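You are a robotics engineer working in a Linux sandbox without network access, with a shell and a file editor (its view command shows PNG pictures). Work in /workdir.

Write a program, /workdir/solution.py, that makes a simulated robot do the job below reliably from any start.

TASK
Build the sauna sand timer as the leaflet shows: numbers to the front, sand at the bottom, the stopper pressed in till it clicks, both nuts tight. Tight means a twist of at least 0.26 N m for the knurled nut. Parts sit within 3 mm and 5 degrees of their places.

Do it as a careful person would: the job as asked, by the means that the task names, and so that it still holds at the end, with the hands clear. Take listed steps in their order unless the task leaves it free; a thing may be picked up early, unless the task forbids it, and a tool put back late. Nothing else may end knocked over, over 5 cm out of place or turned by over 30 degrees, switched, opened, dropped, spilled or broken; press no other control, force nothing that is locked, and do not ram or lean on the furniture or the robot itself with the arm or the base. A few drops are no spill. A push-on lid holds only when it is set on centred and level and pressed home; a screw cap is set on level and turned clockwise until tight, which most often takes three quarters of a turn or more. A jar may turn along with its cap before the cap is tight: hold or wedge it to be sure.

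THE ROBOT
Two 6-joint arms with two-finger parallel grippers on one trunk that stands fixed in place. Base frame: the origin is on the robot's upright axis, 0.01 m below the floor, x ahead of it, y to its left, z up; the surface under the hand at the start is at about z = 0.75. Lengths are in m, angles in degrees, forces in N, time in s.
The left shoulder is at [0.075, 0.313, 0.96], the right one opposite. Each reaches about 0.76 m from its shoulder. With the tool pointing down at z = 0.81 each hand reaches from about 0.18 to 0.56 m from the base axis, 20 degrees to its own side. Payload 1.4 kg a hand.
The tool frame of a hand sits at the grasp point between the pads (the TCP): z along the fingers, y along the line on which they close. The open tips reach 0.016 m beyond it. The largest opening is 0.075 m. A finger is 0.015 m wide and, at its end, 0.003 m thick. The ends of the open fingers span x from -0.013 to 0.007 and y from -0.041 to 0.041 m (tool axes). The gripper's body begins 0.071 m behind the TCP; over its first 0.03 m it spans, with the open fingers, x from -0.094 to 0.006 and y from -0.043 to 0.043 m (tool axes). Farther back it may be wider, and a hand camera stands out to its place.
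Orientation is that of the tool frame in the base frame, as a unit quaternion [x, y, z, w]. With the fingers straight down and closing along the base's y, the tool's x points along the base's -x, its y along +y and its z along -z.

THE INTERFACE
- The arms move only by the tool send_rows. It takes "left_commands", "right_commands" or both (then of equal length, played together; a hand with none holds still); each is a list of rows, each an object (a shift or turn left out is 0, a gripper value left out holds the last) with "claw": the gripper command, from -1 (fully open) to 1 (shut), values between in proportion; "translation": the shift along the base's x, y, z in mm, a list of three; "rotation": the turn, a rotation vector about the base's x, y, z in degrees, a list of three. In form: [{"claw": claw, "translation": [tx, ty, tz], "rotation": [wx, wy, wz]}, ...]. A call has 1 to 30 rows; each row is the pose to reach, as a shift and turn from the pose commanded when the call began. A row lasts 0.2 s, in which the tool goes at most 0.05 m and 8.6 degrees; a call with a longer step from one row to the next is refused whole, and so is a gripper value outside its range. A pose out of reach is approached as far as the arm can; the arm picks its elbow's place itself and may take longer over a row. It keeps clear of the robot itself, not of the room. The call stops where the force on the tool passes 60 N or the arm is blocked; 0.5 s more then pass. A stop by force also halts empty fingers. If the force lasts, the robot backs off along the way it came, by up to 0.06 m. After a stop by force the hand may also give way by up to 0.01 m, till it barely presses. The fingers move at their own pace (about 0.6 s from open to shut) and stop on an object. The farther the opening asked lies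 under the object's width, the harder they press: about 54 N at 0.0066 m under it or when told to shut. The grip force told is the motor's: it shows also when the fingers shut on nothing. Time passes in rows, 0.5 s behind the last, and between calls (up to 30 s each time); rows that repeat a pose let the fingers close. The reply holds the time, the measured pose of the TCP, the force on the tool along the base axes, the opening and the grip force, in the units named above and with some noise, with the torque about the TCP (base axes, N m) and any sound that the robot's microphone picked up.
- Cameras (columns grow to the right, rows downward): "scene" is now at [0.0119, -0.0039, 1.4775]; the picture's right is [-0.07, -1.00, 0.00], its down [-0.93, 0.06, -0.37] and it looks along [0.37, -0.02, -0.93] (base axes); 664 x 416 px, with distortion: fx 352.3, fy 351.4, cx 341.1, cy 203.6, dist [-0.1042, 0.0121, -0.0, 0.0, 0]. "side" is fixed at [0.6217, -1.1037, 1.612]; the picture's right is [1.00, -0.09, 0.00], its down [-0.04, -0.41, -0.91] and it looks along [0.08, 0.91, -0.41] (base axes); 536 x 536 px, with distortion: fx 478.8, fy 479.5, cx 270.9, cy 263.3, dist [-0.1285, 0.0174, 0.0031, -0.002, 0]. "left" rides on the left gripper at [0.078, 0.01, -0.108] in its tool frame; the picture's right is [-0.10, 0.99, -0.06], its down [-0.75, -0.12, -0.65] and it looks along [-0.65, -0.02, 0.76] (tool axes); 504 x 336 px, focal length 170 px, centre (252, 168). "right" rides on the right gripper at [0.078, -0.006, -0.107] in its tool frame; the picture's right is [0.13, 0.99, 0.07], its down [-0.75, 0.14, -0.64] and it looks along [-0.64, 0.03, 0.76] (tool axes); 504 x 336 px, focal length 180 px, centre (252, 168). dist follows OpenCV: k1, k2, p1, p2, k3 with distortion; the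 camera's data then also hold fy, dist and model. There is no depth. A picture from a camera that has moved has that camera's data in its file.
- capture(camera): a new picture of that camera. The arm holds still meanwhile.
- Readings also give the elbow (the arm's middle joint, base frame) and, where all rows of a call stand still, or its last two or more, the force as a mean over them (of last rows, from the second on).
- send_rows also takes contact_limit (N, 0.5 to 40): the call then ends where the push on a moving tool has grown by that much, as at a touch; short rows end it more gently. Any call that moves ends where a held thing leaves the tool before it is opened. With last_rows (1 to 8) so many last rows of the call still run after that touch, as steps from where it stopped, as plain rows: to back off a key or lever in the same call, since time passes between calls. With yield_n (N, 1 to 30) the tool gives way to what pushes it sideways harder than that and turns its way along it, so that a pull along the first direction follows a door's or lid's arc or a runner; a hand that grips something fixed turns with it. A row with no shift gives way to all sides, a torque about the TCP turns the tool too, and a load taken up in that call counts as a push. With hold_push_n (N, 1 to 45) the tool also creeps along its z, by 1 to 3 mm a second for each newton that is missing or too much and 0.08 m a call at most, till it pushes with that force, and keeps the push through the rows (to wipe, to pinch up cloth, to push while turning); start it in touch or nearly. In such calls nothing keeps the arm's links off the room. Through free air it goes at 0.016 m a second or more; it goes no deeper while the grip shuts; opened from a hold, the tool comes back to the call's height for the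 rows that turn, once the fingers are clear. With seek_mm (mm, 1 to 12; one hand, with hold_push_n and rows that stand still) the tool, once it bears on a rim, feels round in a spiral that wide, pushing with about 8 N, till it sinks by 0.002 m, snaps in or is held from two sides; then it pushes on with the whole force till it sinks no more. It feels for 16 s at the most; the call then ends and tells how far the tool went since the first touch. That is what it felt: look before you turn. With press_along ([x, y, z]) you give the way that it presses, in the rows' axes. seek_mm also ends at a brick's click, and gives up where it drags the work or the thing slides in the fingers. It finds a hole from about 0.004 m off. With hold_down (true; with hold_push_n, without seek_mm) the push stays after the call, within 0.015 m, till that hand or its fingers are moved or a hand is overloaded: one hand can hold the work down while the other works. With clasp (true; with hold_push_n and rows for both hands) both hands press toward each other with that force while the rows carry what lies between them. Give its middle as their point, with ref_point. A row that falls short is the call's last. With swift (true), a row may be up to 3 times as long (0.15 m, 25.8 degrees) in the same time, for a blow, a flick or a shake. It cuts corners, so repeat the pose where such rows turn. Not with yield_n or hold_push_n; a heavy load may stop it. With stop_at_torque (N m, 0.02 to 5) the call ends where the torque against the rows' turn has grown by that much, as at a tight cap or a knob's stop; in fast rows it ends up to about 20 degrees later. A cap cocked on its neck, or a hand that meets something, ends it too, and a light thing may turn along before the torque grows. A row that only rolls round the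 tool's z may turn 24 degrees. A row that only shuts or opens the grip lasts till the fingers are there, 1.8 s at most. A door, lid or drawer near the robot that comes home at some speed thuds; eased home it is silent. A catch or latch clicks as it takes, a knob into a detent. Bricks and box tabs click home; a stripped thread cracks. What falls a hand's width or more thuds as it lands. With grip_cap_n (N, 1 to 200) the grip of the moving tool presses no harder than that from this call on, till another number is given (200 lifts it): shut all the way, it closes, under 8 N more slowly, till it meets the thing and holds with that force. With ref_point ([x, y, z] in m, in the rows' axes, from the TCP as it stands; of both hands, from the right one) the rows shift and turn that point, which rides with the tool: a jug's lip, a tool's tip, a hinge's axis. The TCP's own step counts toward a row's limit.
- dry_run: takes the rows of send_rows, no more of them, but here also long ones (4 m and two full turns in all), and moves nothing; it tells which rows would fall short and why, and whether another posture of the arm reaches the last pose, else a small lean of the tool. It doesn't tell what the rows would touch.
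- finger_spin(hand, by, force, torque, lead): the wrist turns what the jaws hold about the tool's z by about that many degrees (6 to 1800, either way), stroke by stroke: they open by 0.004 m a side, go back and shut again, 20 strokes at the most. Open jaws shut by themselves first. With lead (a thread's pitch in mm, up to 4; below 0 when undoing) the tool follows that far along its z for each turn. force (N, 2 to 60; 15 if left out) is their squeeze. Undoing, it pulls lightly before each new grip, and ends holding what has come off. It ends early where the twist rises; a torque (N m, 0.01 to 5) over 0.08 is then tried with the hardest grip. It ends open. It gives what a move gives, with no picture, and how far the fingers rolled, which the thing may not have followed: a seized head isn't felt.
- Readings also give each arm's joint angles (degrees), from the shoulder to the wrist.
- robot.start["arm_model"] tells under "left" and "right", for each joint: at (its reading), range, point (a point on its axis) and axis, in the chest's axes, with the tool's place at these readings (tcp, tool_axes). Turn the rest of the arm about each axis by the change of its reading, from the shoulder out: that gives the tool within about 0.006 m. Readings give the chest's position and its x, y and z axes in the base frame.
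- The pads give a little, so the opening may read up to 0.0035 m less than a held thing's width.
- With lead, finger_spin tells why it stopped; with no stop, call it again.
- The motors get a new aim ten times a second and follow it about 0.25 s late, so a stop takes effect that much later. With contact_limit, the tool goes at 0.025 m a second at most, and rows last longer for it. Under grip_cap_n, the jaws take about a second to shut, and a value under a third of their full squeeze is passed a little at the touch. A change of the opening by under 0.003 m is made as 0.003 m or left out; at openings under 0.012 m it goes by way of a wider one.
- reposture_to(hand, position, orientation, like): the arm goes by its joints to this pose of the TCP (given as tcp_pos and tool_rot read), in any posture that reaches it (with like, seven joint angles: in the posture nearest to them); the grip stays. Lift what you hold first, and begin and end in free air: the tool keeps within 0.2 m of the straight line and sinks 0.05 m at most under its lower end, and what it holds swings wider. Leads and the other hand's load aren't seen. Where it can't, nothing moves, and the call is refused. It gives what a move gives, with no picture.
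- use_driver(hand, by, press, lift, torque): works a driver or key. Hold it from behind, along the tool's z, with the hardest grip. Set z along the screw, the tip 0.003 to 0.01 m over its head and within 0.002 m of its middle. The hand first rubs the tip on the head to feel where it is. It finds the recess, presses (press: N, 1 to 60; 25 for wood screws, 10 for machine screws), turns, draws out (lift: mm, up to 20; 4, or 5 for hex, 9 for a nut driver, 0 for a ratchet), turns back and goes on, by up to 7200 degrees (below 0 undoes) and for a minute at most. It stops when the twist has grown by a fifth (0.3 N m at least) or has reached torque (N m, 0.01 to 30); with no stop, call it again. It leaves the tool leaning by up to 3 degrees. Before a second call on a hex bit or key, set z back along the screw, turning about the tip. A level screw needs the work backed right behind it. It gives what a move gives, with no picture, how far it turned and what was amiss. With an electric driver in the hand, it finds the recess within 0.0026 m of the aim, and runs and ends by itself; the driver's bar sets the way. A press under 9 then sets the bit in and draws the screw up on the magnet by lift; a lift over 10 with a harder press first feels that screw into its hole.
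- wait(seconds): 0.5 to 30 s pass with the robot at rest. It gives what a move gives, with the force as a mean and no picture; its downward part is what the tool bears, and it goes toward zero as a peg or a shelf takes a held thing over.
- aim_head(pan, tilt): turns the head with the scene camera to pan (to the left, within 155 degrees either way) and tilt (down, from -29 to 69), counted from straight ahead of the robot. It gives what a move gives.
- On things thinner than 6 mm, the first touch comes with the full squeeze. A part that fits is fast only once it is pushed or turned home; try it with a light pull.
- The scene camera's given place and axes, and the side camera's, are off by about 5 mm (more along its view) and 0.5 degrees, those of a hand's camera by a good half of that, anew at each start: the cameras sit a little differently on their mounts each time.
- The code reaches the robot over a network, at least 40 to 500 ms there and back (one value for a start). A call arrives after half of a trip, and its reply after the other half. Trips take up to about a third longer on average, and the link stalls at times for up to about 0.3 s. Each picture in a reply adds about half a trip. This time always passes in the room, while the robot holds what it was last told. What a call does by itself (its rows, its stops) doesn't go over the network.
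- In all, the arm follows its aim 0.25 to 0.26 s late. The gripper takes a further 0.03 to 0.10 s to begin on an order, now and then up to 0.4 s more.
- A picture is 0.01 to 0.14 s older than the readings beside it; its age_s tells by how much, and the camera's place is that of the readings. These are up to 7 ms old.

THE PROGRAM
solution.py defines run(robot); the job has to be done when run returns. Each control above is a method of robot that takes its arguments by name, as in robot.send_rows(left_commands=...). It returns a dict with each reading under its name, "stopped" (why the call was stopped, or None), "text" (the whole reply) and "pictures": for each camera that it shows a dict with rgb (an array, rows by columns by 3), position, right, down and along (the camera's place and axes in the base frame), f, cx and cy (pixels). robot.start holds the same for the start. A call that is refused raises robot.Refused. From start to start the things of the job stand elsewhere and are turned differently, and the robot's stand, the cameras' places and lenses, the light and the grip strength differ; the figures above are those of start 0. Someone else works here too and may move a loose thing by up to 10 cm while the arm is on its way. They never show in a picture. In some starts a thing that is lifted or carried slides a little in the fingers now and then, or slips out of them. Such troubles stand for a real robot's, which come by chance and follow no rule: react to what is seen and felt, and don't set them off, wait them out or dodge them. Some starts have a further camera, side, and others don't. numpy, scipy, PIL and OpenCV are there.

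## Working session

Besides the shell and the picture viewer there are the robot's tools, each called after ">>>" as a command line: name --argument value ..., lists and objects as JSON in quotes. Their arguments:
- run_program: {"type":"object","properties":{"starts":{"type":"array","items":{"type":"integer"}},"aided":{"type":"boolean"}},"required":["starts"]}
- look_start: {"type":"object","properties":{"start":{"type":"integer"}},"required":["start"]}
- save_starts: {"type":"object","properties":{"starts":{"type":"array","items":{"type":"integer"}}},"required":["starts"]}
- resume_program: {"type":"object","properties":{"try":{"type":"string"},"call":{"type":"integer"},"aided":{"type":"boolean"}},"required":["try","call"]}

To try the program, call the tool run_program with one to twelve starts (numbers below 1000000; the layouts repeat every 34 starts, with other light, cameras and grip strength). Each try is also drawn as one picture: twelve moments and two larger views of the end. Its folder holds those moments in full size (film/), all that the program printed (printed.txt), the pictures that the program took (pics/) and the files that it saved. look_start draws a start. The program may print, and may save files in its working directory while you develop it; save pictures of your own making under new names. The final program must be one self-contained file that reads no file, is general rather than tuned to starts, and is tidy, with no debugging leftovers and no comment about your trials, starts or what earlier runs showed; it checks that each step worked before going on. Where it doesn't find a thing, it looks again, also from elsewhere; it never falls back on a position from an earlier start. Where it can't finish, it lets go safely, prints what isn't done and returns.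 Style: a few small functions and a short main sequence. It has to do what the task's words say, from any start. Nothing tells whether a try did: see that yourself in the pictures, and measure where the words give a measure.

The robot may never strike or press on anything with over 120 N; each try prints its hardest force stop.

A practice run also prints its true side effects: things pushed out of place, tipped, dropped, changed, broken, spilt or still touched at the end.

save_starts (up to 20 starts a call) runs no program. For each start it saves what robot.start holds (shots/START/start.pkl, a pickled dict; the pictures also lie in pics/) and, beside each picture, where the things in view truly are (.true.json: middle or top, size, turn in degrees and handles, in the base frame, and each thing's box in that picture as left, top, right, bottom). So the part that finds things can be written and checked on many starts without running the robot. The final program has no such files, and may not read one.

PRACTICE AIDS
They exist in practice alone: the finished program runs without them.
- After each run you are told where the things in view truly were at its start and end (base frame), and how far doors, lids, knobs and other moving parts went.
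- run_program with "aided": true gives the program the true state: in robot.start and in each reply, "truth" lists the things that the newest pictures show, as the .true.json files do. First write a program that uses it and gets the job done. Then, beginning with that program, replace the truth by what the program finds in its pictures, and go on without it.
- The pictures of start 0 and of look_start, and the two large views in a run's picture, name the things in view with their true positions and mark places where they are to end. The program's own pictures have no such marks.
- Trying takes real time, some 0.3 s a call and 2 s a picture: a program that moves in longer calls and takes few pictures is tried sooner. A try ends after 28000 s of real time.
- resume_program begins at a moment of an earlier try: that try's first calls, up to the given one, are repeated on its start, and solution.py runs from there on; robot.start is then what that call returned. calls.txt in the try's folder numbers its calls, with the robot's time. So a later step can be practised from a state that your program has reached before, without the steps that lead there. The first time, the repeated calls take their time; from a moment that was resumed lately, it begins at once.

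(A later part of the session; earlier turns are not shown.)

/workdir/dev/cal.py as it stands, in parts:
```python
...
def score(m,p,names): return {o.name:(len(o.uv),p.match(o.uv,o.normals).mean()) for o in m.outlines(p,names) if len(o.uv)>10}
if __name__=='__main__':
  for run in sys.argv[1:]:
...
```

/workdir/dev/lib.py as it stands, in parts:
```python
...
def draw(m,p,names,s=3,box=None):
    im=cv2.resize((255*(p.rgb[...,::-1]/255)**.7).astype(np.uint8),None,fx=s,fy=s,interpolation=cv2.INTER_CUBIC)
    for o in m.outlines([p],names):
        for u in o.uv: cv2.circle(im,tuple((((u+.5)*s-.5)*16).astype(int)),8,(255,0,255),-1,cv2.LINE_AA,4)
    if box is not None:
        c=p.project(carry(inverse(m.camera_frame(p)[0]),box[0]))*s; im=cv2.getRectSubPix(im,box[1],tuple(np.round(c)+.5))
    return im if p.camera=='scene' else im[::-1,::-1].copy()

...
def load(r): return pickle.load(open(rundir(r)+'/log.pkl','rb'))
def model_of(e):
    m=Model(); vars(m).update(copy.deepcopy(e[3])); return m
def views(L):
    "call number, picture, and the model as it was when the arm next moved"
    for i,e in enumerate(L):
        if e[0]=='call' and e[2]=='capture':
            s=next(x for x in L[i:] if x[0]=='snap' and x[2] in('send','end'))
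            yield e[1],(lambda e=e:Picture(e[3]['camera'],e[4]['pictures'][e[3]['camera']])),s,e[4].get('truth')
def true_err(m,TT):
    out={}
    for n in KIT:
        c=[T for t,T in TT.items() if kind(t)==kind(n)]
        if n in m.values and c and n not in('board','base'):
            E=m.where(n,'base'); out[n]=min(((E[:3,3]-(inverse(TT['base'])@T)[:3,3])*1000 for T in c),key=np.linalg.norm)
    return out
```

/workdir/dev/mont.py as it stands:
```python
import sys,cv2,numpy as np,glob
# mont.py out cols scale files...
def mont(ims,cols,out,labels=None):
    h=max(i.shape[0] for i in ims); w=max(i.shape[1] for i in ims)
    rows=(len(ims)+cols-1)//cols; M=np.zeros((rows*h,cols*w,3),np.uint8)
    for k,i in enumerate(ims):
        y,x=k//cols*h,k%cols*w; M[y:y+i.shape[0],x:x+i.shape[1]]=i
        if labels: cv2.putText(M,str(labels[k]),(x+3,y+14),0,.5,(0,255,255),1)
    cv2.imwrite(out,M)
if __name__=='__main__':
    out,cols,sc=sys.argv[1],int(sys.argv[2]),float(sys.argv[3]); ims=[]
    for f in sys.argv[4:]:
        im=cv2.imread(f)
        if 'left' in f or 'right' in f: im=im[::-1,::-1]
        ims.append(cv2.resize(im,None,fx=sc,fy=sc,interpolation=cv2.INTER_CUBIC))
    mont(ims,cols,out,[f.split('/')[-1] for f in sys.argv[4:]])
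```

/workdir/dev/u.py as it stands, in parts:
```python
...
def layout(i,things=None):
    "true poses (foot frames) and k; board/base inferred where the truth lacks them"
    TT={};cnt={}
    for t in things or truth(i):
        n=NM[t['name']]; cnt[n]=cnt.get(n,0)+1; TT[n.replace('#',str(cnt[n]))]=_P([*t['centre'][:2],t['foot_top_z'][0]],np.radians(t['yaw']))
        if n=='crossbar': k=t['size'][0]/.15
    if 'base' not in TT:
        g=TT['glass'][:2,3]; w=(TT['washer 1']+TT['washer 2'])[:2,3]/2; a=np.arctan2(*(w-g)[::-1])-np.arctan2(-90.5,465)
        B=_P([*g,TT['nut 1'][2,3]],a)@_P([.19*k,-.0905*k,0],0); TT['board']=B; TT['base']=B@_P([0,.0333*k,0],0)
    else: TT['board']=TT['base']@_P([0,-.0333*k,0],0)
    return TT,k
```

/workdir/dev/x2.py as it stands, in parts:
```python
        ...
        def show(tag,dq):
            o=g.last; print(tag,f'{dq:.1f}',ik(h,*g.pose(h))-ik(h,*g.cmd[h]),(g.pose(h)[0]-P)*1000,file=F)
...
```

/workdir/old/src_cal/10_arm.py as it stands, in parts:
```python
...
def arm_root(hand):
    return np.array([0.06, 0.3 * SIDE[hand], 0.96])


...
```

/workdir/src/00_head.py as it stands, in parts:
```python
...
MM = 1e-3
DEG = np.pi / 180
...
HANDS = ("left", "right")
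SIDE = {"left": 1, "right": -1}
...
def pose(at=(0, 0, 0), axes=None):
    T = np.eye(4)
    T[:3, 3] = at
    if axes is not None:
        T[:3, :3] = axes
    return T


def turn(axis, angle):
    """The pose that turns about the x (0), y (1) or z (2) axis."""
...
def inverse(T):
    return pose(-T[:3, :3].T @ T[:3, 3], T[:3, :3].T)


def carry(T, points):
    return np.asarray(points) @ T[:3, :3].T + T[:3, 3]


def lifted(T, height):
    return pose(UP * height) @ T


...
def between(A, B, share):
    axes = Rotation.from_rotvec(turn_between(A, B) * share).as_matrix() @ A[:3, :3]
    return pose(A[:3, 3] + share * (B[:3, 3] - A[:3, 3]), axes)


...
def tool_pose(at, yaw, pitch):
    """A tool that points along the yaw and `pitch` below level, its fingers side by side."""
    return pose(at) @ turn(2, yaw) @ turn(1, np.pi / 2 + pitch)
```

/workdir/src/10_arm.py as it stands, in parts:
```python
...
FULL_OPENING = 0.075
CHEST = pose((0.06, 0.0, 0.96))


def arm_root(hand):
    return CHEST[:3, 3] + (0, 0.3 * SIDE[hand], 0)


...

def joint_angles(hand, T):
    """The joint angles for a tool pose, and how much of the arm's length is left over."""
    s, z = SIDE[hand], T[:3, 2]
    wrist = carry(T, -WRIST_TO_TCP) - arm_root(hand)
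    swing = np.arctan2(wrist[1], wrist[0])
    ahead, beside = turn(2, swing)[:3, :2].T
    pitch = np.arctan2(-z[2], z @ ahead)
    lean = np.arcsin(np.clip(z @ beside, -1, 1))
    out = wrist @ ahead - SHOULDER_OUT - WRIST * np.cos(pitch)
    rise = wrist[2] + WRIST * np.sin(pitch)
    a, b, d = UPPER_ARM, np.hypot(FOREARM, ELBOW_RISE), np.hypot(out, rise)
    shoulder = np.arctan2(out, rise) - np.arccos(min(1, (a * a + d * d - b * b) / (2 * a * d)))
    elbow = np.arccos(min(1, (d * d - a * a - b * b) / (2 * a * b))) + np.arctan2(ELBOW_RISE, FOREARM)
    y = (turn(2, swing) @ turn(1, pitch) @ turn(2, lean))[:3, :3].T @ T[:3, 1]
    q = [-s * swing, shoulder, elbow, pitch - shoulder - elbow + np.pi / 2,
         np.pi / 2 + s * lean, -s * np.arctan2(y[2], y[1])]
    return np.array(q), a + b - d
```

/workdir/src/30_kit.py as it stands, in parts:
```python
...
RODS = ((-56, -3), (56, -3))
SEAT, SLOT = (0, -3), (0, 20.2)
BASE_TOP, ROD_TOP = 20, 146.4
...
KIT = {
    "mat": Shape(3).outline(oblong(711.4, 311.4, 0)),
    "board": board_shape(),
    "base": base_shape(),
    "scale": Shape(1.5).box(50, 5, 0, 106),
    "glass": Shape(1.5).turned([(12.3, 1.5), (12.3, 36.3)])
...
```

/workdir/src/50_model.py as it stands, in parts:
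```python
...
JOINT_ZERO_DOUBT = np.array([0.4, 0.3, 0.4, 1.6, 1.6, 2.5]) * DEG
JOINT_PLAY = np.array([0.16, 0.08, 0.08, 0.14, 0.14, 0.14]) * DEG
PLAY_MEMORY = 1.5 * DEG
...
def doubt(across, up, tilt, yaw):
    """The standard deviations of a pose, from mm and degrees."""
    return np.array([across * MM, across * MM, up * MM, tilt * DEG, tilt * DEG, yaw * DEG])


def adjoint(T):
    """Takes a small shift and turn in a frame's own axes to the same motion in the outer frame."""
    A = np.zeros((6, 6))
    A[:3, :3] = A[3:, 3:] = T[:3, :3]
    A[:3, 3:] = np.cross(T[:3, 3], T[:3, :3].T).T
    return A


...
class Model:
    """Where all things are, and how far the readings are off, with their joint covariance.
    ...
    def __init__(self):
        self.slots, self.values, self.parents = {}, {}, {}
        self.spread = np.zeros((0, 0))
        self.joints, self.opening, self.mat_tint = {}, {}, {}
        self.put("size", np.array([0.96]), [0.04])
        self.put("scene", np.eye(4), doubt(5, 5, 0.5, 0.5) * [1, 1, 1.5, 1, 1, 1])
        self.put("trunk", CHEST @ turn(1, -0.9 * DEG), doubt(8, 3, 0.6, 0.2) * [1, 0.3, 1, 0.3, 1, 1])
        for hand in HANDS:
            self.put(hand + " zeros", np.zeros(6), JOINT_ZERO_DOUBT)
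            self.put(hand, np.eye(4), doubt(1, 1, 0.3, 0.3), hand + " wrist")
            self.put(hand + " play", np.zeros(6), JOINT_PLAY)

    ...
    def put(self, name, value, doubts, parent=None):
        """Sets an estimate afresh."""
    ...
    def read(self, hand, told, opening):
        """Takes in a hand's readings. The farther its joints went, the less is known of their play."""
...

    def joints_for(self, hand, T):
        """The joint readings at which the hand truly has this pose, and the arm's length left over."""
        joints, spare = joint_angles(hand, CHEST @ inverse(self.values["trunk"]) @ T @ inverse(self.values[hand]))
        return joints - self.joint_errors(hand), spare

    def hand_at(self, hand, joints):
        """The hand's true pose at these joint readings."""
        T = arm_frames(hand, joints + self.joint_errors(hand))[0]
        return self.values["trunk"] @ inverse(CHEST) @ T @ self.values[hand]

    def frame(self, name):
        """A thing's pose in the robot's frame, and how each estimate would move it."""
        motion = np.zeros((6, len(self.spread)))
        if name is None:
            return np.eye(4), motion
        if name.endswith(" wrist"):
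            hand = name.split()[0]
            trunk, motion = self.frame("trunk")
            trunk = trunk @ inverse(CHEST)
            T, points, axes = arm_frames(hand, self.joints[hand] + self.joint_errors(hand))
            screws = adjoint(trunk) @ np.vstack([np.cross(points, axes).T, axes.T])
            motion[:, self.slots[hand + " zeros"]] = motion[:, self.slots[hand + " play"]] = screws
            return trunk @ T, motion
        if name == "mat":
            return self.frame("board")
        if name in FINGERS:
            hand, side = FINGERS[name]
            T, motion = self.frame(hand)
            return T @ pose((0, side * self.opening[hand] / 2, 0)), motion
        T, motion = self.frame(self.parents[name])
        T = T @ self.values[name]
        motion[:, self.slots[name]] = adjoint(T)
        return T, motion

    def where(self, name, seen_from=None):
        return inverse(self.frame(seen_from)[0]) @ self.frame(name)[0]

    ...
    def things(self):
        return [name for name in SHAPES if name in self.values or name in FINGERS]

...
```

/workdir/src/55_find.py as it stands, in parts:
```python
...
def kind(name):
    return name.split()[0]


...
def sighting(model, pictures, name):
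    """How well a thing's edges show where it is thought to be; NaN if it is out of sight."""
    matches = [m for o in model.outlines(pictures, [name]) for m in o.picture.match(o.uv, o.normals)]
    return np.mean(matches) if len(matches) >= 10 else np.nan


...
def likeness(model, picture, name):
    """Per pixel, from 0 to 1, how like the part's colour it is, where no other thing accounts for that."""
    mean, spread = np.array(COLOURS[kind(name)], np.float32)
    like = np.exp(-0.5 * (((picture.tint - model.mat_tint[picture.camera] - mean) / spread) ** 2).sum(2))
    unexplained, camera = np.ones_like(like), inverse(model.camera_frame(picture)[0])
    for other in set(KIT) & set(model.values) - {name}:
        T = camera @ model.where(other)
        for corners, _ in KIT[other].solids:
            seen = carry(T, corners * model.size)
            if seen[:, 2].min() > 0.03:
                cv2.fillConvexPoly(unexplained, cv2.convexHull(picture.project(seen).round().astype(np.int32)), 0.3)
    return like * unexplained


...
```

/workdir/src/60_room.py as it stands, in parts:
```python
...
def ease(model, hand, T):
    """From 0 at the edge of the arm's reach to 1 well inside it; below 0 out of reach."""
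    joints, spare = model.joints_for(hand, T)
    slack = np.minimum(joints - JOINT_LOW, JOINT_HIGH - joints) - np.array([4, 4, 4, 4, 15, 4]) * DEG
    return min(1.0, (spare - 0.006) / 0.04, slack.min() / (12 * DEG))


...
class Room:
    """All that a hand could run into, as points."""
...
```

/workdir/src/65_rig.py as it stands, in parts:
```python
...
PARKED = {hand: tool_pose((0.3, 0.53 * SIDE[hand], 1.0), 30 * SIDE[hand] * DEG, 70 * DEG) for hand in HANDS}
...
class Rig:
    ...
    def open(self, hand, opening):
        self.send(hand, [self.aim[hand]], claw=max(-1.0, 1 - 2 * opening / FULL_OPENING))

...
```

```bash
cd /workdir && export OMP_NUM_THREADS=1 OPENBLAS_NUM_THREADS=1 && sed -i "s/n=NM\[t\['name'\]\];/n=NM.get(t['name'],'other');/" dev/u.py && cat > dev/show.py <<'EOF'
# show.py RUN first last [thing[:z_mm] zoom] [raw]  -> pics/b.png
from lib import *
a=[x for x in sys.argv[1:] if x not in('raw','both')]; L=load(a[0]); ims=[];lab=[]
for c,pic,s,tr in views(L):
    if int(a[1])<=c<=int(a[2]):
        m=model_of(s); p=pic()
        for names in ([['mat'],m.things()] if 'both' in sys.argv else [['mat']] if 'raw' in sys.argv else [m.things()]):
            if len(a)>3:
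                n,*z=a[3].split(':'); at=np.array([float(x) for x in (['0','0']+z)[-3:]])*MM if z else KIT[n].middle
                ims.append(draw(m,p,names,float(a[4]),(carry(m.where(n),at*m.size),(360,360))))
            else: ims.append(cv2.resize(draw(m,p,names,1.4),(705,470)))
            lab.append(f'{c} {p.camera}')
mont(ims,4 if len(a)>3 else 2,'/workdir/pics/b.png',lab)
EOF
cat > dev/err.py <<'EOF'
from lib import *
for r in sys.argv[1:]:
    L=load(r); TT,k=layout(0,L[0][4]['truth'])
    for c,pic,s,tr in list(views(L))[:7]:
        m=model_of(s); p=pic(); e=inverse(TT['base'])@m.where('base')
        print(c,p.camera[0],(e[:3,3]*1000).round(0),f'{m.size-k:.3f}',' '.join(f'{n[:2]}{sighting(m,[p],n):.2f}' for n in KIT if n in m.values))
    print({n:e.round(1).tolist() for n,e in true_err(m,TT).items()})
EOF
cd dev; tail -3 ../runs/011_start29/log.txt; python err.py 29 24; python show.py 24 4 10
```

```text
[4] > calibrate right
[10] > calibrate left
[16] cpu 4
4 s [ 1.  6. -6.] 0.011 bo0.74 ba0.75 sc0.41 sp0.61 sp0.67 cr0.78 st0.91 nu0.78 nu0.78
6 r [-7.  2. -4.] 0.013 bo0.69 ba0.69 sc0.26 sp0.41 sp0.33 cr0.81 st0.88 nunan nu0.87
8 r [-6.  0. -1.] 0.010 bo0.71 ba0.74 sc0.38 sp0.54 sp0.22 cr0.82 st0.81 nunan nunan
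10 r [-5. -0. -0.] 0.010 bo0.70 ba0.78 scnan spnan spnan cr0.82 st0.96 nunan nunan
12 l [-1. -0.  0.] 0.005 bo0.73 ba0.74 sc0.43 sp0.66 sp0.73 cr0.56 st0.92 nu0.50 nu0.61
14 l [-1. -1.  1.] 0.005 bo0.76 ba0.78 sc0.70 sp0.95 spnan cr0.30 st0.88 nu0.38 nu0.51
16 l [-1. -1.  1.] 0.003 bo0.77 ba0.83 sc0.48 sp0.81 sp0.80 cr0.76 stnan nunan nunan
{'scale': [-2.0, -0.5, 0.3], 'spindle 1': [-0.8, -0.5, 0.0], 'spindle 2': [-1.2, 0.1, -0.0], 'crossbar': [1.5, -0.1, 0.4], 'stopper': [0.9, -0.5, -0.0], 'nut 1': [1.6, -1.3, 0.0], 'nut 2': [1.2, -1.5, 0.0]}
4 s [ 1. -6.  9.] -0.004 bo0.82 ba0.75 sc0.66 sp0.69 sp0.73 cr0.82 st0.88 wa0.88 wa0.87 nu0.77 nu0.78
6 r [4. 1. 6.] -0.003 bo0.75 ba0.68 sc0.69 sp0.59 sp0.44 cr0.84 st0.95 wa0.88 wa0.85 nunan nu0.88
8 r [3. 3. 4.] -0.002 bo0.73 ba0.71 sc0.65 sp0.50 sp0.44 cr0.73 stnan wanan wanan nunan nunan
10 r [4. 3. 3.] -0.002 bo0.78 ba0.80 scnan spnan spnan cr0.83 stnan wa0.83 wa0.84 nunan nunan
12 l [-8.  0.  3.] -0.002 bo0.77 ba0.73 sc0.72 sp0.65 sp0.69 cr0.76 st0.90 wa0.67 wa0.51 nu0.68 nu0.69
14 l [-10.  -1.   5.] -0.002 bo0.76 ba0.76 sc0.47 spnan spnan cr0.69 st0.85 wa0.28 wa0.33 nu0.41 nu0.56
16 l [-11.  -0.   4.] 0.000 bo0.80 ba0.83 sc0.67 sp0.90 sp0.76 crnan stnan wanan wanan nunan nunan
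{'scale': [-0.5, -1.2, 1.5], 'spindle 1': [-1.5, 0.4, 0.0], 'spindle 2': [-2.0, 1.5, -0.0], 'crossbar': [1.1, -2.1, 6.6], 'stopper': [-1.1, -1.0, -0.0], 'washer 1': [-0.1, -1.8, 1.7], 'washer 2': [-0.0, -2.5, 1.7], 'nut 1': [-0.5, -2.5, 0.0], 'nut 2': [-0.8, -2.3, 0.0]}
```

View /workdir/pics/b.png

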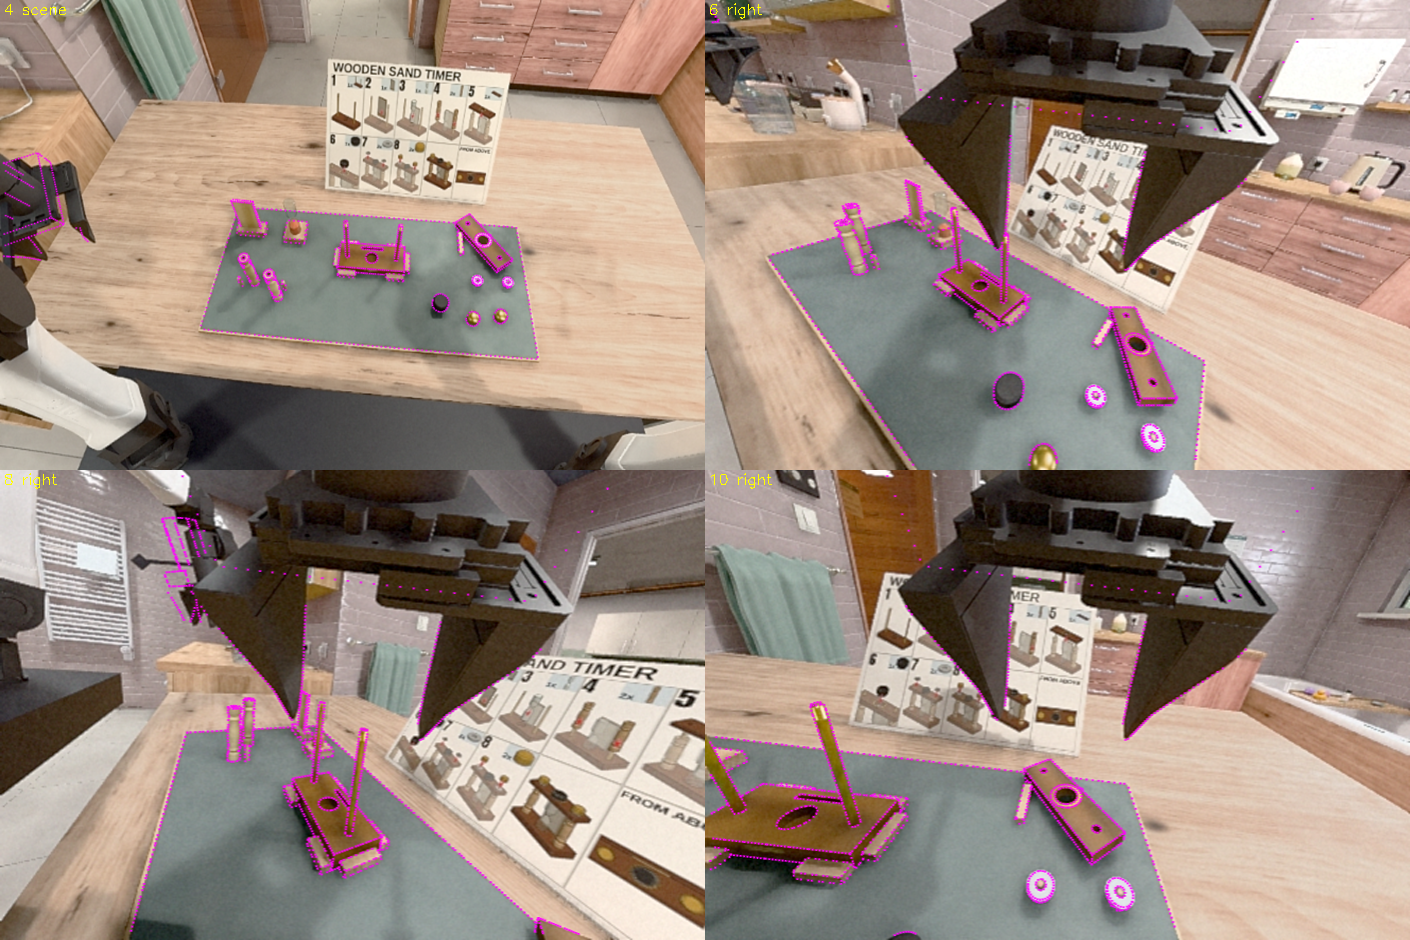

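```bash
cd /workdir && export OMP_NUM_THREADS=1 OPENBLAS_NUM_THREADS=1 && python - <<'EOF'
p='/workdir/src/55_find.py'; s=open(p).read()
s=s.replace("- {name}:",'- {name, "board"}:')
open(p,'w').write(s)
p='/workdir/src/50_model.py'; s=open(p).read()
s=s.replace('''        self.put("trunk", CHEST @ turn(1, -0.9 * DEG), doubt(8, 3, 0.6, 0.2) * [1, 0.3, 1, 0.3, 1, 1])
        for hand in HANDS:
''','''        for hand in HANDS:
            self.put(hand + " root", pose(arm_root(hand)) @ turn(1, -0.9 * DEG), doubt(6, 3, 0.5, 0.2))
''')
s=s.replace('''        joints, spare = joint_angles(hand, CHEST @ inverse(self.values["trunk"]) @ T''','''        joints, spare = joint_angles(hand, inverse(self.root_error(hand)) @ T''')
s=s.replace('''self.values["trunk"] @ inverse(CHEST) @ T''','''self.root_error(hand) @ T''')
s=s.replace('''            trunk, motion = self.frame("trunk")
            trunk = trunk @ inverse(CHEST)
''','''            root, motion = self.root_error(hand), self.frame(hand + " root")[1]
''').replace("adjoint(trunk)","adjoint(root)").replace("return trunk @ T","return root @ T")
s=s.replace('''    def joints_for(''','''    def root_error(self, hand):
        return self.values[hand + " root"] @ pose(-arm_root(hand))

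    def joints_for(''')
s=s.replace("[0.16, 0.08, 0.08, 0.14, 0.14, 0.14]","[0.18, 0.1, 0.12, 0.18, 0.18, 0.18]")
open(p,'w').write(s)
p='/workdir/src/10_arm.py'; s=open(p).read()
s=s.replace("CHEST = pose((0.06, 0.0, 0.96))\n","").replace("return CHEST[:3, 3] + (0, 0.3 * SIDE[hand], 0)","return np.array([0.06, 0.3 * SIDE[hand], 0.96])")
open(p,'w').write(s)
EOF
cat > src/75_plan.py <<'EOF'
# ---------------------------------------------------------------- choosing grips and views

# place: the part's foot in the base's frame (mm); rim: the height at which it meets its hole or rod;
# slack: how far above its place it is let go; squeeze: N.
Part = namedtuple("Part", "place rim slack squeeze")
PARTS = {
    "scale": Part((*SLOT, 10), BASE_TOP, 0, 35),
    "glass": Part((*SEAT, 10), BASE_TOP, 0, 20),
    "spindle 1": Part((*RODS[1], 20), ROD_TOP, 1, 25),
    "spindle 2": Part((*RODS[0], 20), ROD_TOP, 1, 25),
    "crossbar": Part((*SEAT, 120), ROD_TOP, 0.5, 40),
    "stopper": Part((*SEAT, 127), 134, 2, 25),
    "washer 1": Part((*RODS[0], 134), ROD_TOP, 4, 20),
    "washer 2": Part((*RODS[1], 134), ROD_TOP, 4, 20),
    "nut 1": Part((*RODS[0], 138.3), ROD_TOP, 4, 25),
    "nut 2": Part((*RODS[1], 138.3), ROD_TOP, 4, 25),
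}

# Where a part can be pinched (mm), its width there, and the ways in which the hand may point (degrees).
ALL_ROUND = range(0, 360, 15)
HOLDS = {
    "scale": [((0, 0, z), 50, [yaw]) for z in (90, 68, 46) for yaw in (90, 270)]
             + [((x, 0, z), 5, [yaw]) for z in (90, 55) for x, yaw in ((-8, 0), (8, 180))],
    "glass": [((0, 0, z), 26, ALL_ROUND) for z in (100, 108, 88, 22)],
    "spindle": [((0, 0, z), 21, ALL_ROUND) for z in (84, 50)],
    "crossbar": [((x, 0, 11.3), 44, [yaw]) for x in (0, 25, -25) for yaw in (0, 180)],
    "stopper": [((0, 0, 18.5), 34, ALL_ROUND)],
    "washer": [((0, 0, 7), 22.3, ALL_ROUND)],
    "nut": [((0, 0, 12), 26, ALL_ROUND)],
}
PITCHES = range(2, 91, 8)
PINCH = pose((0, 0, 0.008))
WIDE, AJAR = 0.016, 0.008

# The hand's pose in the part's frame where it takes the part and where it leaves it.
Grip = namedtuple("Grip", "score hand width take leave")


def place_of(model, name):
    return model.where("base") @ pose(np.array(PARTS[name].place) * MM * model.size)


def rim_height(model, name):
    """How far above its place the part meets its hole or rod."""
    return (PARTS[name].rim - PARTS[name].place[2]) * MM * model.size


def approach_of(model, name):
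    """Where the part is held for a look before it goes in."""
    offset = (0, -0.015, 0.03) if PARTS[name].rim == BASE_TOP else (0, 0, 0.018)
    return lifted(place_of(model, name), rim_height(model, name)) @ pose(offset)


def hover_height(model, name, at, T):
    """How far the hand has to rise from T till its fingertips are well above the part."""
    return max(0.02, carry(at, KIT[name].cloud * model.size)[:, 2].max() + 0.035 - T[2, 3])


def grip_families(model, name):
    """Sets of hand poses that are one and the same grip to the part, with how well each suits."""
    for (order, (point, width, yaws)), pitch in itertools.product(enumerate(HOLDS[kind(name)]), PITCHES):
        at = np.array(point) * MM * model.size
        yield (-0.004 * abs(pitch - 50) - 0.03 * order, width * MM * model.size,
               [tool_pose(at, yaw * DEG, pitch * DEG) @ inverse(PINCH) for yaw in yaws])


def easiest(room, grips, stops, opening):
    """The grip that best reaches the part at all these stops, the first being the tightest, and its score."""
    model, hand = room.model, room.hand

    def comfort(grip):
        first = ease(model, hand, stops[0] @ grip)
        if first < 0:
            return first
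        lean = abs(model.joints_for(hand, stops[0] @ grip)[0][4] - np.pi / 2)
        return min(first, *(ease(model, hand, T @ grip) for T in stops[1:])) * (1 - 0.1 * lean)

    best = (0.0, None)
    for bound, grip in sorted(((comfort(grip), grip) for grip in grips), key=lambda pair: -pair[0]):
        if bound <= best[0]:
            break
        if room.gap(stops[0] @ grip, opening) > 0.3 * MM:
            gap = min(room.gap(T @ grip, opening) for T in (lifted(stops[0], 0.006), between(*stops[:2], 0.4)))
            best = max(best, (bound * min(1, gap / 0.007), grip), key=lambda pair: pair[0])
    return best


def ways_to_take(model, hand, name):
    room, at = Room(model, hand, ignore=HANDS), model.where(name)
    for _, width, grips in grip_families(model, name):
        yield easiest(room, grips, [at, lifted(at, hover_height(model, name, at, at @ grips[0]))], width + WIDE)


def ways_to_leave(model, hand, name):
    room = Room(model, hand, ignore=(*HANDS, name))
    stops = [lifted(place_of(model, name), PARTS[name].slack * MM), approach_of(model, name)]
    for _, width, grips in grip_families(model, name):
        if name == "crossbar":
            grips = grips + [turn(2, np.pi) @ grip for grip in grips]
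        yield easiest(room, grips, stops, width + AJAR)


def grips_for(model, hand, name):
    """The grips with which this hand can both take the part and put it in its place."""
    ways = zip(grip_families(model, name), ways_to_take(model, hand, name), ways_to_leave(model, hand, name))
    return [Grip(min(taking[0], leaving[0]) * (1 + liking), hand, width, taking[1], leaving[1])
            for (liking, width, _), taking, leaving in ways if taking[0] and leaving[0]]


EOF
cat > dev/t_plan.py <<'EOF'
from lib import *
def truth_model(i):
    TT,k=layout(i); m=Model(); m.values['size'][0]=k
    for h in HANDS: m.read(h,PARKED[h],.075); m.put(h+' lens',pose((.078,0,-.108),np.array([[0,1,0],[-.76,0,-.65],[-.65,0,.76]]).T),doubt(1,1,1,1),h)
    m.put('board',TT['board'],doubt(1,1,1,1))
    for a in('spindle','washer'):
        if (inverse(TT['board'])@TT[a+' 1'])[0,3]**2>(inverse(TT['board'])@TT[a+' 2'])[0,3]**2: TT[a+' 1'],TT[a+' 2']=TT[a+' 2'],TT[a+' 1']
    TT['crossbar'][2,3]=TT['board'][2,3]+.008*k
    for n in list(KIT)[2:]: m.put(n,inverse(TT['board'])@TT[n],doubt(1,1,1,1),'board')
    return m
def pit(T): return round(np.degrees(np.arcsin(-T[2,2])))
if __name__=='__main__':
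  for i in map(int,sys.argv[1:]):
    m=truth_model(i); t0=time.time(); out=[]
    for n in PARTS:
        h='left' if m.values[n][0,3]<0 else 'right'; G=grips_for(m,h,n)
        g=max(G,key=lambda g:g.score) if G else None
        out.append(f'{n[:2]} {g.score:.2f}/{pit(g.take)}' if g else f'{n[:2]} -------')
        m.put(n,pose(np.array(PARTS[n].place)*MM*m.size),doubt(1,1,1,1),'base')
    print(f'{i:2d}',' '.join(out),f'{time.time()-t0:.0f}s',flush=True)
EOF
cd dev; (python t_plan.py $(seq 0 16) > /tmp/p1 & python t_plan.py $(seq 17 33) > /tmp/p2; wait); cat /tmp/p1 /tmp/p2
```

```text
 0 sc 0.42/66 gl 0.98/50 sp 0.99/50 sp 0.99/50 cr ------- st 0.96/42 wa 0.88/42 wa 1.00/50 nu 0.83/42 nu 1.00/50 3s
 1 sc ------- gl 0.93/42 sp 0.88/26 sp 0.96/42 cr ------- st 0.99/50 wa 1.00/50 wa 0.99/50 nu 1.00/50 nu 1.00/50 3s
 2 sc 0.96/50 gl 0.99/50 sp 1.00/50 sp 1.00/50 cr ------- st 0.41/42 wa ------- wa 0.95/42 nu ------- nu 0.91/42 3s
 3 sc ------- gl 0.98/50 sp 0.99/50 sp 1.00/50 cr ------- st 0.96/42 wa 0.26/42 wa 0.99/50 nu ------- nu 0.99/50 3s
 4 sc ------- gl 0.96/50 sp 0.96/42 sp 0.99/50 cr ------- st 0.99/50 wa 0.94/42 wa 0.97/50 nu 0.28/50 nu 0.99/50 3s
 5 sc ------- gl 0.97/50 sp 0.92/34 sp 1.00/50 cr ------- st 1.00/50 wa 0.90/42 wa 0.98/50 nu 0.90/42 nu 1.00/50 3s
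 6 sc ------- gl 0.90/42 sp 0.87/26 sp 0.96/42 cr ------- st 0.99/50 wa 0.92/42 wa 0.97/50 nu 0.79/50 nu 1.00/50 2s
 7 sc ------- gl 0.91/42 sp 0.88/26 sp 0.96/42 cr ------- st 0.99/50 wa 0.92/42 wa 0.99/50 nu 0.89/42 nu 1.00/50 3s
 8 sc 0.39/74 gl 0.96/50 sp 0.99/50 sp 0.99/50 cr 0.75/42 st 0.99/50 wa 0.99/50 wa 0.99/50 nu 0.95/50 nu 0.99/50 3s
 9 sc ------- gl 0.96/50 sp 0.95/42 sp 1.00/50 cr ------- st 0.96/42 wa 0.68/42 wa 0.94/50 nu 0.64/42 nu 0.90/50 3s
10 sc ------- gl 0.98/50 sp 0.96/42 sp 0.99/50 cr 0.86/42 st 0.99/50 wa 0.99/50 wa 0.99/50 nu 0.99/50 nu 0.97/50 3s
11 sc 0.22/74 gl 0.96/50 sp 0.99/50 sp 0.99/50 cr 0.90/50 st 0.99/50 wa 1.00/50 wa 0.99/50 nu 0.96/50 nu 0.96/58 3s
12 sc ------- gl 0.97/50 sp 0.95/42 sp 1.00/50 cr ------- st 0.96/42 wa 0.63/42 wa 0.96/42 nu 0.59/42 nu 0.93/42 2s
13 sc 0.73/58 gl 0.97/50 sp 0.97/58 sp 0.96/58 cr 0.18/42 st 1.00/50 wa 0.91/42 wa 0.98/50 nu 0.91/42 nu 1.00/50 3s
14 sc ------- gl 0.90/42 sp 0.87/26 sp 0.96/50 cr 0.06/42 st 0.99/50 wa 0.99/50 wa 0.98/50 nu 0.99/50 nu 0.99/50 3s
15 sc 0.72/66 gl 0.96/50 sp 0.99/50 sp 1.00/50 cr 0.26/42 st 0.99/50 wa 0.95/42 wa 0.98/50 nu 0.87/42 nu 0.99/50 3s
16 sc ------- gl 0.98/50 sp 0.92/34 sp 0.99/50 cr 0.93/50 st 0.96/58 wa 0.99/50 wa 1.00/50 nu 0.93/50 nu 0.97/58 3s
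17 sc ------- gl 0.92/42 sp 0.93/34 sp 0.97/50 cr 0.60/50 st 0.99/50 wa 1.00/50 wa 0.99/50 nu 0.95/50 nu 0.99/50 2s
18 sc ------- gl 0.96/50 sp 0.99/50 sp 0.99/50 cr 0.84/50 st 0.99/50 wa 1.00/50 wa 0.99/50 nu 0.94/50 nu 0.99/50 3s
19 sc 0.07/58 gl 0.99/50 sp 0.99/50 sp 0.99/50 cr 0.43/42 st 0.96/42 wa 0.70/42 wa 0.99/50 nu 0.67/42 nu 0.99/50 3s
20 sc 0.70/58 gl 0.98/50 sp 0.99/50 sp 0.99/50 cr 0.93/50 st 0.99/50 wa 1.00/50 wa 0.99/50 nu 0.96/50 nu 0.99/50 3s
21 sc ------- gl 0.99/50 sp 0.99/50 sp 1.00/50 cr 0.93/50 st 0.97/50 wa 0.99/50 wa 1.00/50 nu 0.97/50 nu 1.00/50 3s
22 sc ------- gl 0.90/34 sp 0.87/18 sp 0.93/34 cr 0.17/42 st 1.00/50 wa 0.96/42 wa 0.99/50 nu 0.96/42 nu 0.99/50 2s
23 sc ------- gl 0.88/34 sp 0.86/18 sp 0.92/34 cr 0.88/50 st 1.00/50 wa 0.99/50 wa 0.99/50 nu 0.97/50 nu 0.96/58 2s
24 sc 0.59/66 gl 0.97/50 sp 0.99/50 sp 0.99/50 cr 0.94/50 st 0.99/50 wa 1.00/50 wa 0.99/50 nu 0.99/50 nu 0.99/50 3s
25 sc ------- gl 0.98/50 sp 0.96/42 sp 0.99/50 cr 0.31/50 st 1.00/50 wa 0.91/42 wa 1.00/50 nu 0.19/50 nu 0.99/50 3s
26 sc 0.72/66 gl 0.96/50 sp 0.99/50 sp 0.99/50 cr 0.91/50 st 0.99/50 wa 0.99/50 wa 0.99/50 nu 0.99/50 nu 0.99/50 3s
27 sc ------- gl 0.96/50 sp 1.00/50 sp 0.99/50 cr ------- st 0.96/42 wa 0.48/42 wa 0.98/50 nu 0.45/42 nu 1.00/50 3s
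28 sc 0.92/50 gl 0.96/50 sp 0.99/50 sp 1.00/50 cr 0.81/58 st 0.99/50 wa 1.00/50 wa 0.98/50 nu 0.94/50 nu 0.96/58 3s
29 sc 0.85/58 gl 0.96/50 sp 0.99/50 sp 0.99/50 cr 0.69/42 st 0.99/50 wa 1.00/50 wa 0.99/50 nu 0.94/50 nu 0.99/50 3s
30 sc 0.73/58 gl 0.97/50 sp 0.98/50 sp 0.99/50 cr ------- st 0.96/42 wa 0.92/42 wa 0.99/50 nu 0.90/42 nu 0.99/50 3s
31 sc ------- gl 0.92/42 sp 0.89/26 sp 0.93/42 cr 0.91/50 st 1.00/50 wa 0.99/50 wa 0.99/50 nu 0.99/50 nu 0.99/50 3s
32 sc ------- gl 0.98/50 sp 0.92/34 sp 0.96/50 cr 0.40/50 st 0.99/50 wa 1.00/50 wa 0.98/50 nu 1.00/50 nu 0.99/50 3s
33 sc 0.72/66 gl 0.96/50 sp 0.99/50 sp 0.99/50 cr 0.54/42 st 0.99/50 wa 0.90/42 wa 0.98/50 nu 0.67/50 nu 0.99/50 3s/workdir/src/10_arm.py:40: RuntimeWarning: invalid value encountered in arccos
  elbow = np.arccos(min(1, (d * d - a * a - b * b) / (2 * a * b))) + np.arctan2(ELBOW_RISE, FOREARM)
```

```bash
cd /workdir && export OMP_NUM_THREADS=1 OPENBLAS_NUM_THREADS=1 && python - <<'EOF'
p='/workdir/src/10_arm.py'; s=open(p).read()
s=s.replace("np.arccos(min(1, (a * a + d * d - b * b) / (2 * a * d)))","corner_angle(a, d, b)").replace("np.arccos(min(1, (d * d - a * a - b * b) / (2 * a * b)))","np.pi - corner_angle(a, b, d)")
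s=s.replace('''def joint_angles(''','''def corner_angle(a, b, opposite):
    return np.arccos(max(-1, min(1, (a * a + b * b - opposite * opposite) / (2 * a * b))))


def joint_angles(''')
open(p,'w').write(s)
EOF
cat > dev/t_bar.py <<'EOF'
from t_plan import *
for i in (0,1,2,3,4,5,6,7,9,12,13,14,15,19,22,25,27,30,32):
    m=truth_model(i); n='crossbar'; at=m.where(n); room=Room(m,'right',HANDS); out=[]
    for phis,als in(((0,),(0,)),((8,-8),(0,)),((15,-15),(0,)),((0,),(20,-20)),((8,-8),(15,-15))):
        b=(0,)
        for x,pt in itertools.product((0,20,-20,40,-40),range(42,100,8)):
            G=[pose(np.array((x,0,11.3-abs(ph)*.15))*MM*m.size)@turn(0,ph*DEG)@tool_pose((0,0,0),(y+al)*DEG,pt*DEG)@inverse(PINCH) for y in(0,180) for ph in phis for al in als]
            b=max(b,(round(float(easiest(room,G,[at,lifted(at,.03)],.056 if als==(0,) else .07)[0]),2),x,pt))
        out.append(str(b) if b[0] else '-')
    pl={h:[round(float(max(easiest(Room(m,h,HANDS+(n,)),[tool_pose(np.array((x,0,11.3))*MM,y*DEG,pt*DEG)@inverse(PINCH) for y in(0,180) for x in(0,25,-25)],[place_of(m,n),approach_of(m,n)],.052)[0],0)),1) for pt in(42,58)] for h in HANDS}
    print(i,*out,pl)
EOF
cd dev; python t_bar.py
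```

```text
0 (0.32, 40, 42) (0.72, -40, 90) (0.41, 20, 90) (0.9, 0, 58) (0.98, 0, 74) {'left': [0.9, 0.9], 'right': [0.2, 0.0]}
1 - - (0.19, 0, 74) (0.2, 40, 42) (0.47, 40, 50) {'left': [0.2, 0.0], 'right': [0.0, 0.0]}
2 (0.87, 0, 42) (0.63, 40, 66) (0.5, 40, 82) (0.96, 20, 58) (0.98, 40, 74) {'left': [0.9, 0.9], 'right': [0.0, 0.0]}
3 (0.04, 40, 42) (0.58, 40, 50) (0.65, 20, 90) (0.94, 0, 50) (0.97, 0, 66) {'left': [0.5, 0.2], 'right': [0.2, 0.0]}
4 - (0.3, 40, 58) (0.65, 40, 90) (0.92, 40, 42) (0.95, 40, 58) {'left': [0.7, 0.0], 'right': [0.0, 0.0]}
5 (0.92, 40, 58) (0.66, 40, 66) (0.52, 40, 74) (0.98, 40, 66) (0.99, 40, 66) {'left': [0.6, 0.0], 'right': [0.1, 0.0]}
6 - (0.13, -20, 42) (0.34, 40, 90) (0.76, -20, 42) (0.87, 0, 50) {'left': [0.3, 0.0], 'right': [0.0, 0.0]}
7 (0.93, -40, 50) (0.68, -40, 58) (0.54, -40, 66) (0.97, -20, 50) (0.98, -20, 58) {'left': [0.0, 0.0], 'right': [0.0, 0.0]}
9 - (0.1, 40, 42) (0.23, 40, 66) (0.72, 40, 42) (0.82, 40, 50) {'left': [0.9, 0.2], 'right': [0.0, 0.0]}
12 - - - - - {'left': [0.9, 0.2], 'right': [0.0, 0.0]}
13 (0.88, -20, 50) (0.64, -40, 66) (0.49, 20, 66) (0.97, 0, 58) (0.98, 0, 66) {'left': [0.9, 1.0], 'right': [0.2, 0.0]}
14 (0.41, -20, 42) (0.72, -20, 50) (0.6, -40, 74) (0.95, -40, 50) (0.96, 20, 58) {'left': [0.5, 0.0], 'right': [0.1, 0.0]}
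15 (0.78, -20, 42) (0.74, 40, 98) (0.59, 40, 82) (0.96, 20, 58) (0.98, 40, 74) {'left': [0.9, 1.0], 'right': [0.7, 0.0]}
19 (0.58, 40, 42) (0.69, 0, 90) (0.45, 20, 98) (0.94, 20, 58) (1.0, -40, 90) {'left': [0.9, 0.9], 'right': [0.7, 0.0]}
22 (0.81, -40, 58) (0.66, -20, 74) (0.41, -20, 82) (0.91, 0, 58) (0.99, -20, 74) {'left': [0.0, 0.0], 'right': [0.2, 0.0]}
25 (0.85, -40, 50) (0.77, 40, 90) (0.61, 40, 90) (0.99, 20, 90) (1.0, 40, 90) {'left': [0.0, 0.0], 'right': [0.9, 0.0]}
27 (0.96, 40, 58) (0.71, 40, 66) (0.56, 40, 74) (0.97, 40, 58) (0.99, 40, 66) {'left': [0.9, 0.6], 'right': [0.0, 0.0]}
30 (0.88, 40, 50) (0.63, 40, 58) (0.49, 40, 74) (0.95, 20, 50) (0.98, 40, 66) {'left': [0.9, 1.0], 'right': [0.0, 0.0]}
32 (0.49, -40, 42) (0.78, 20, 82) (0.52, 20, 90) (0.95, 40, 58) (1.0, 0, 90) {'left': [0.0, 0.0], 'right': [0.9, 0.3]}
```

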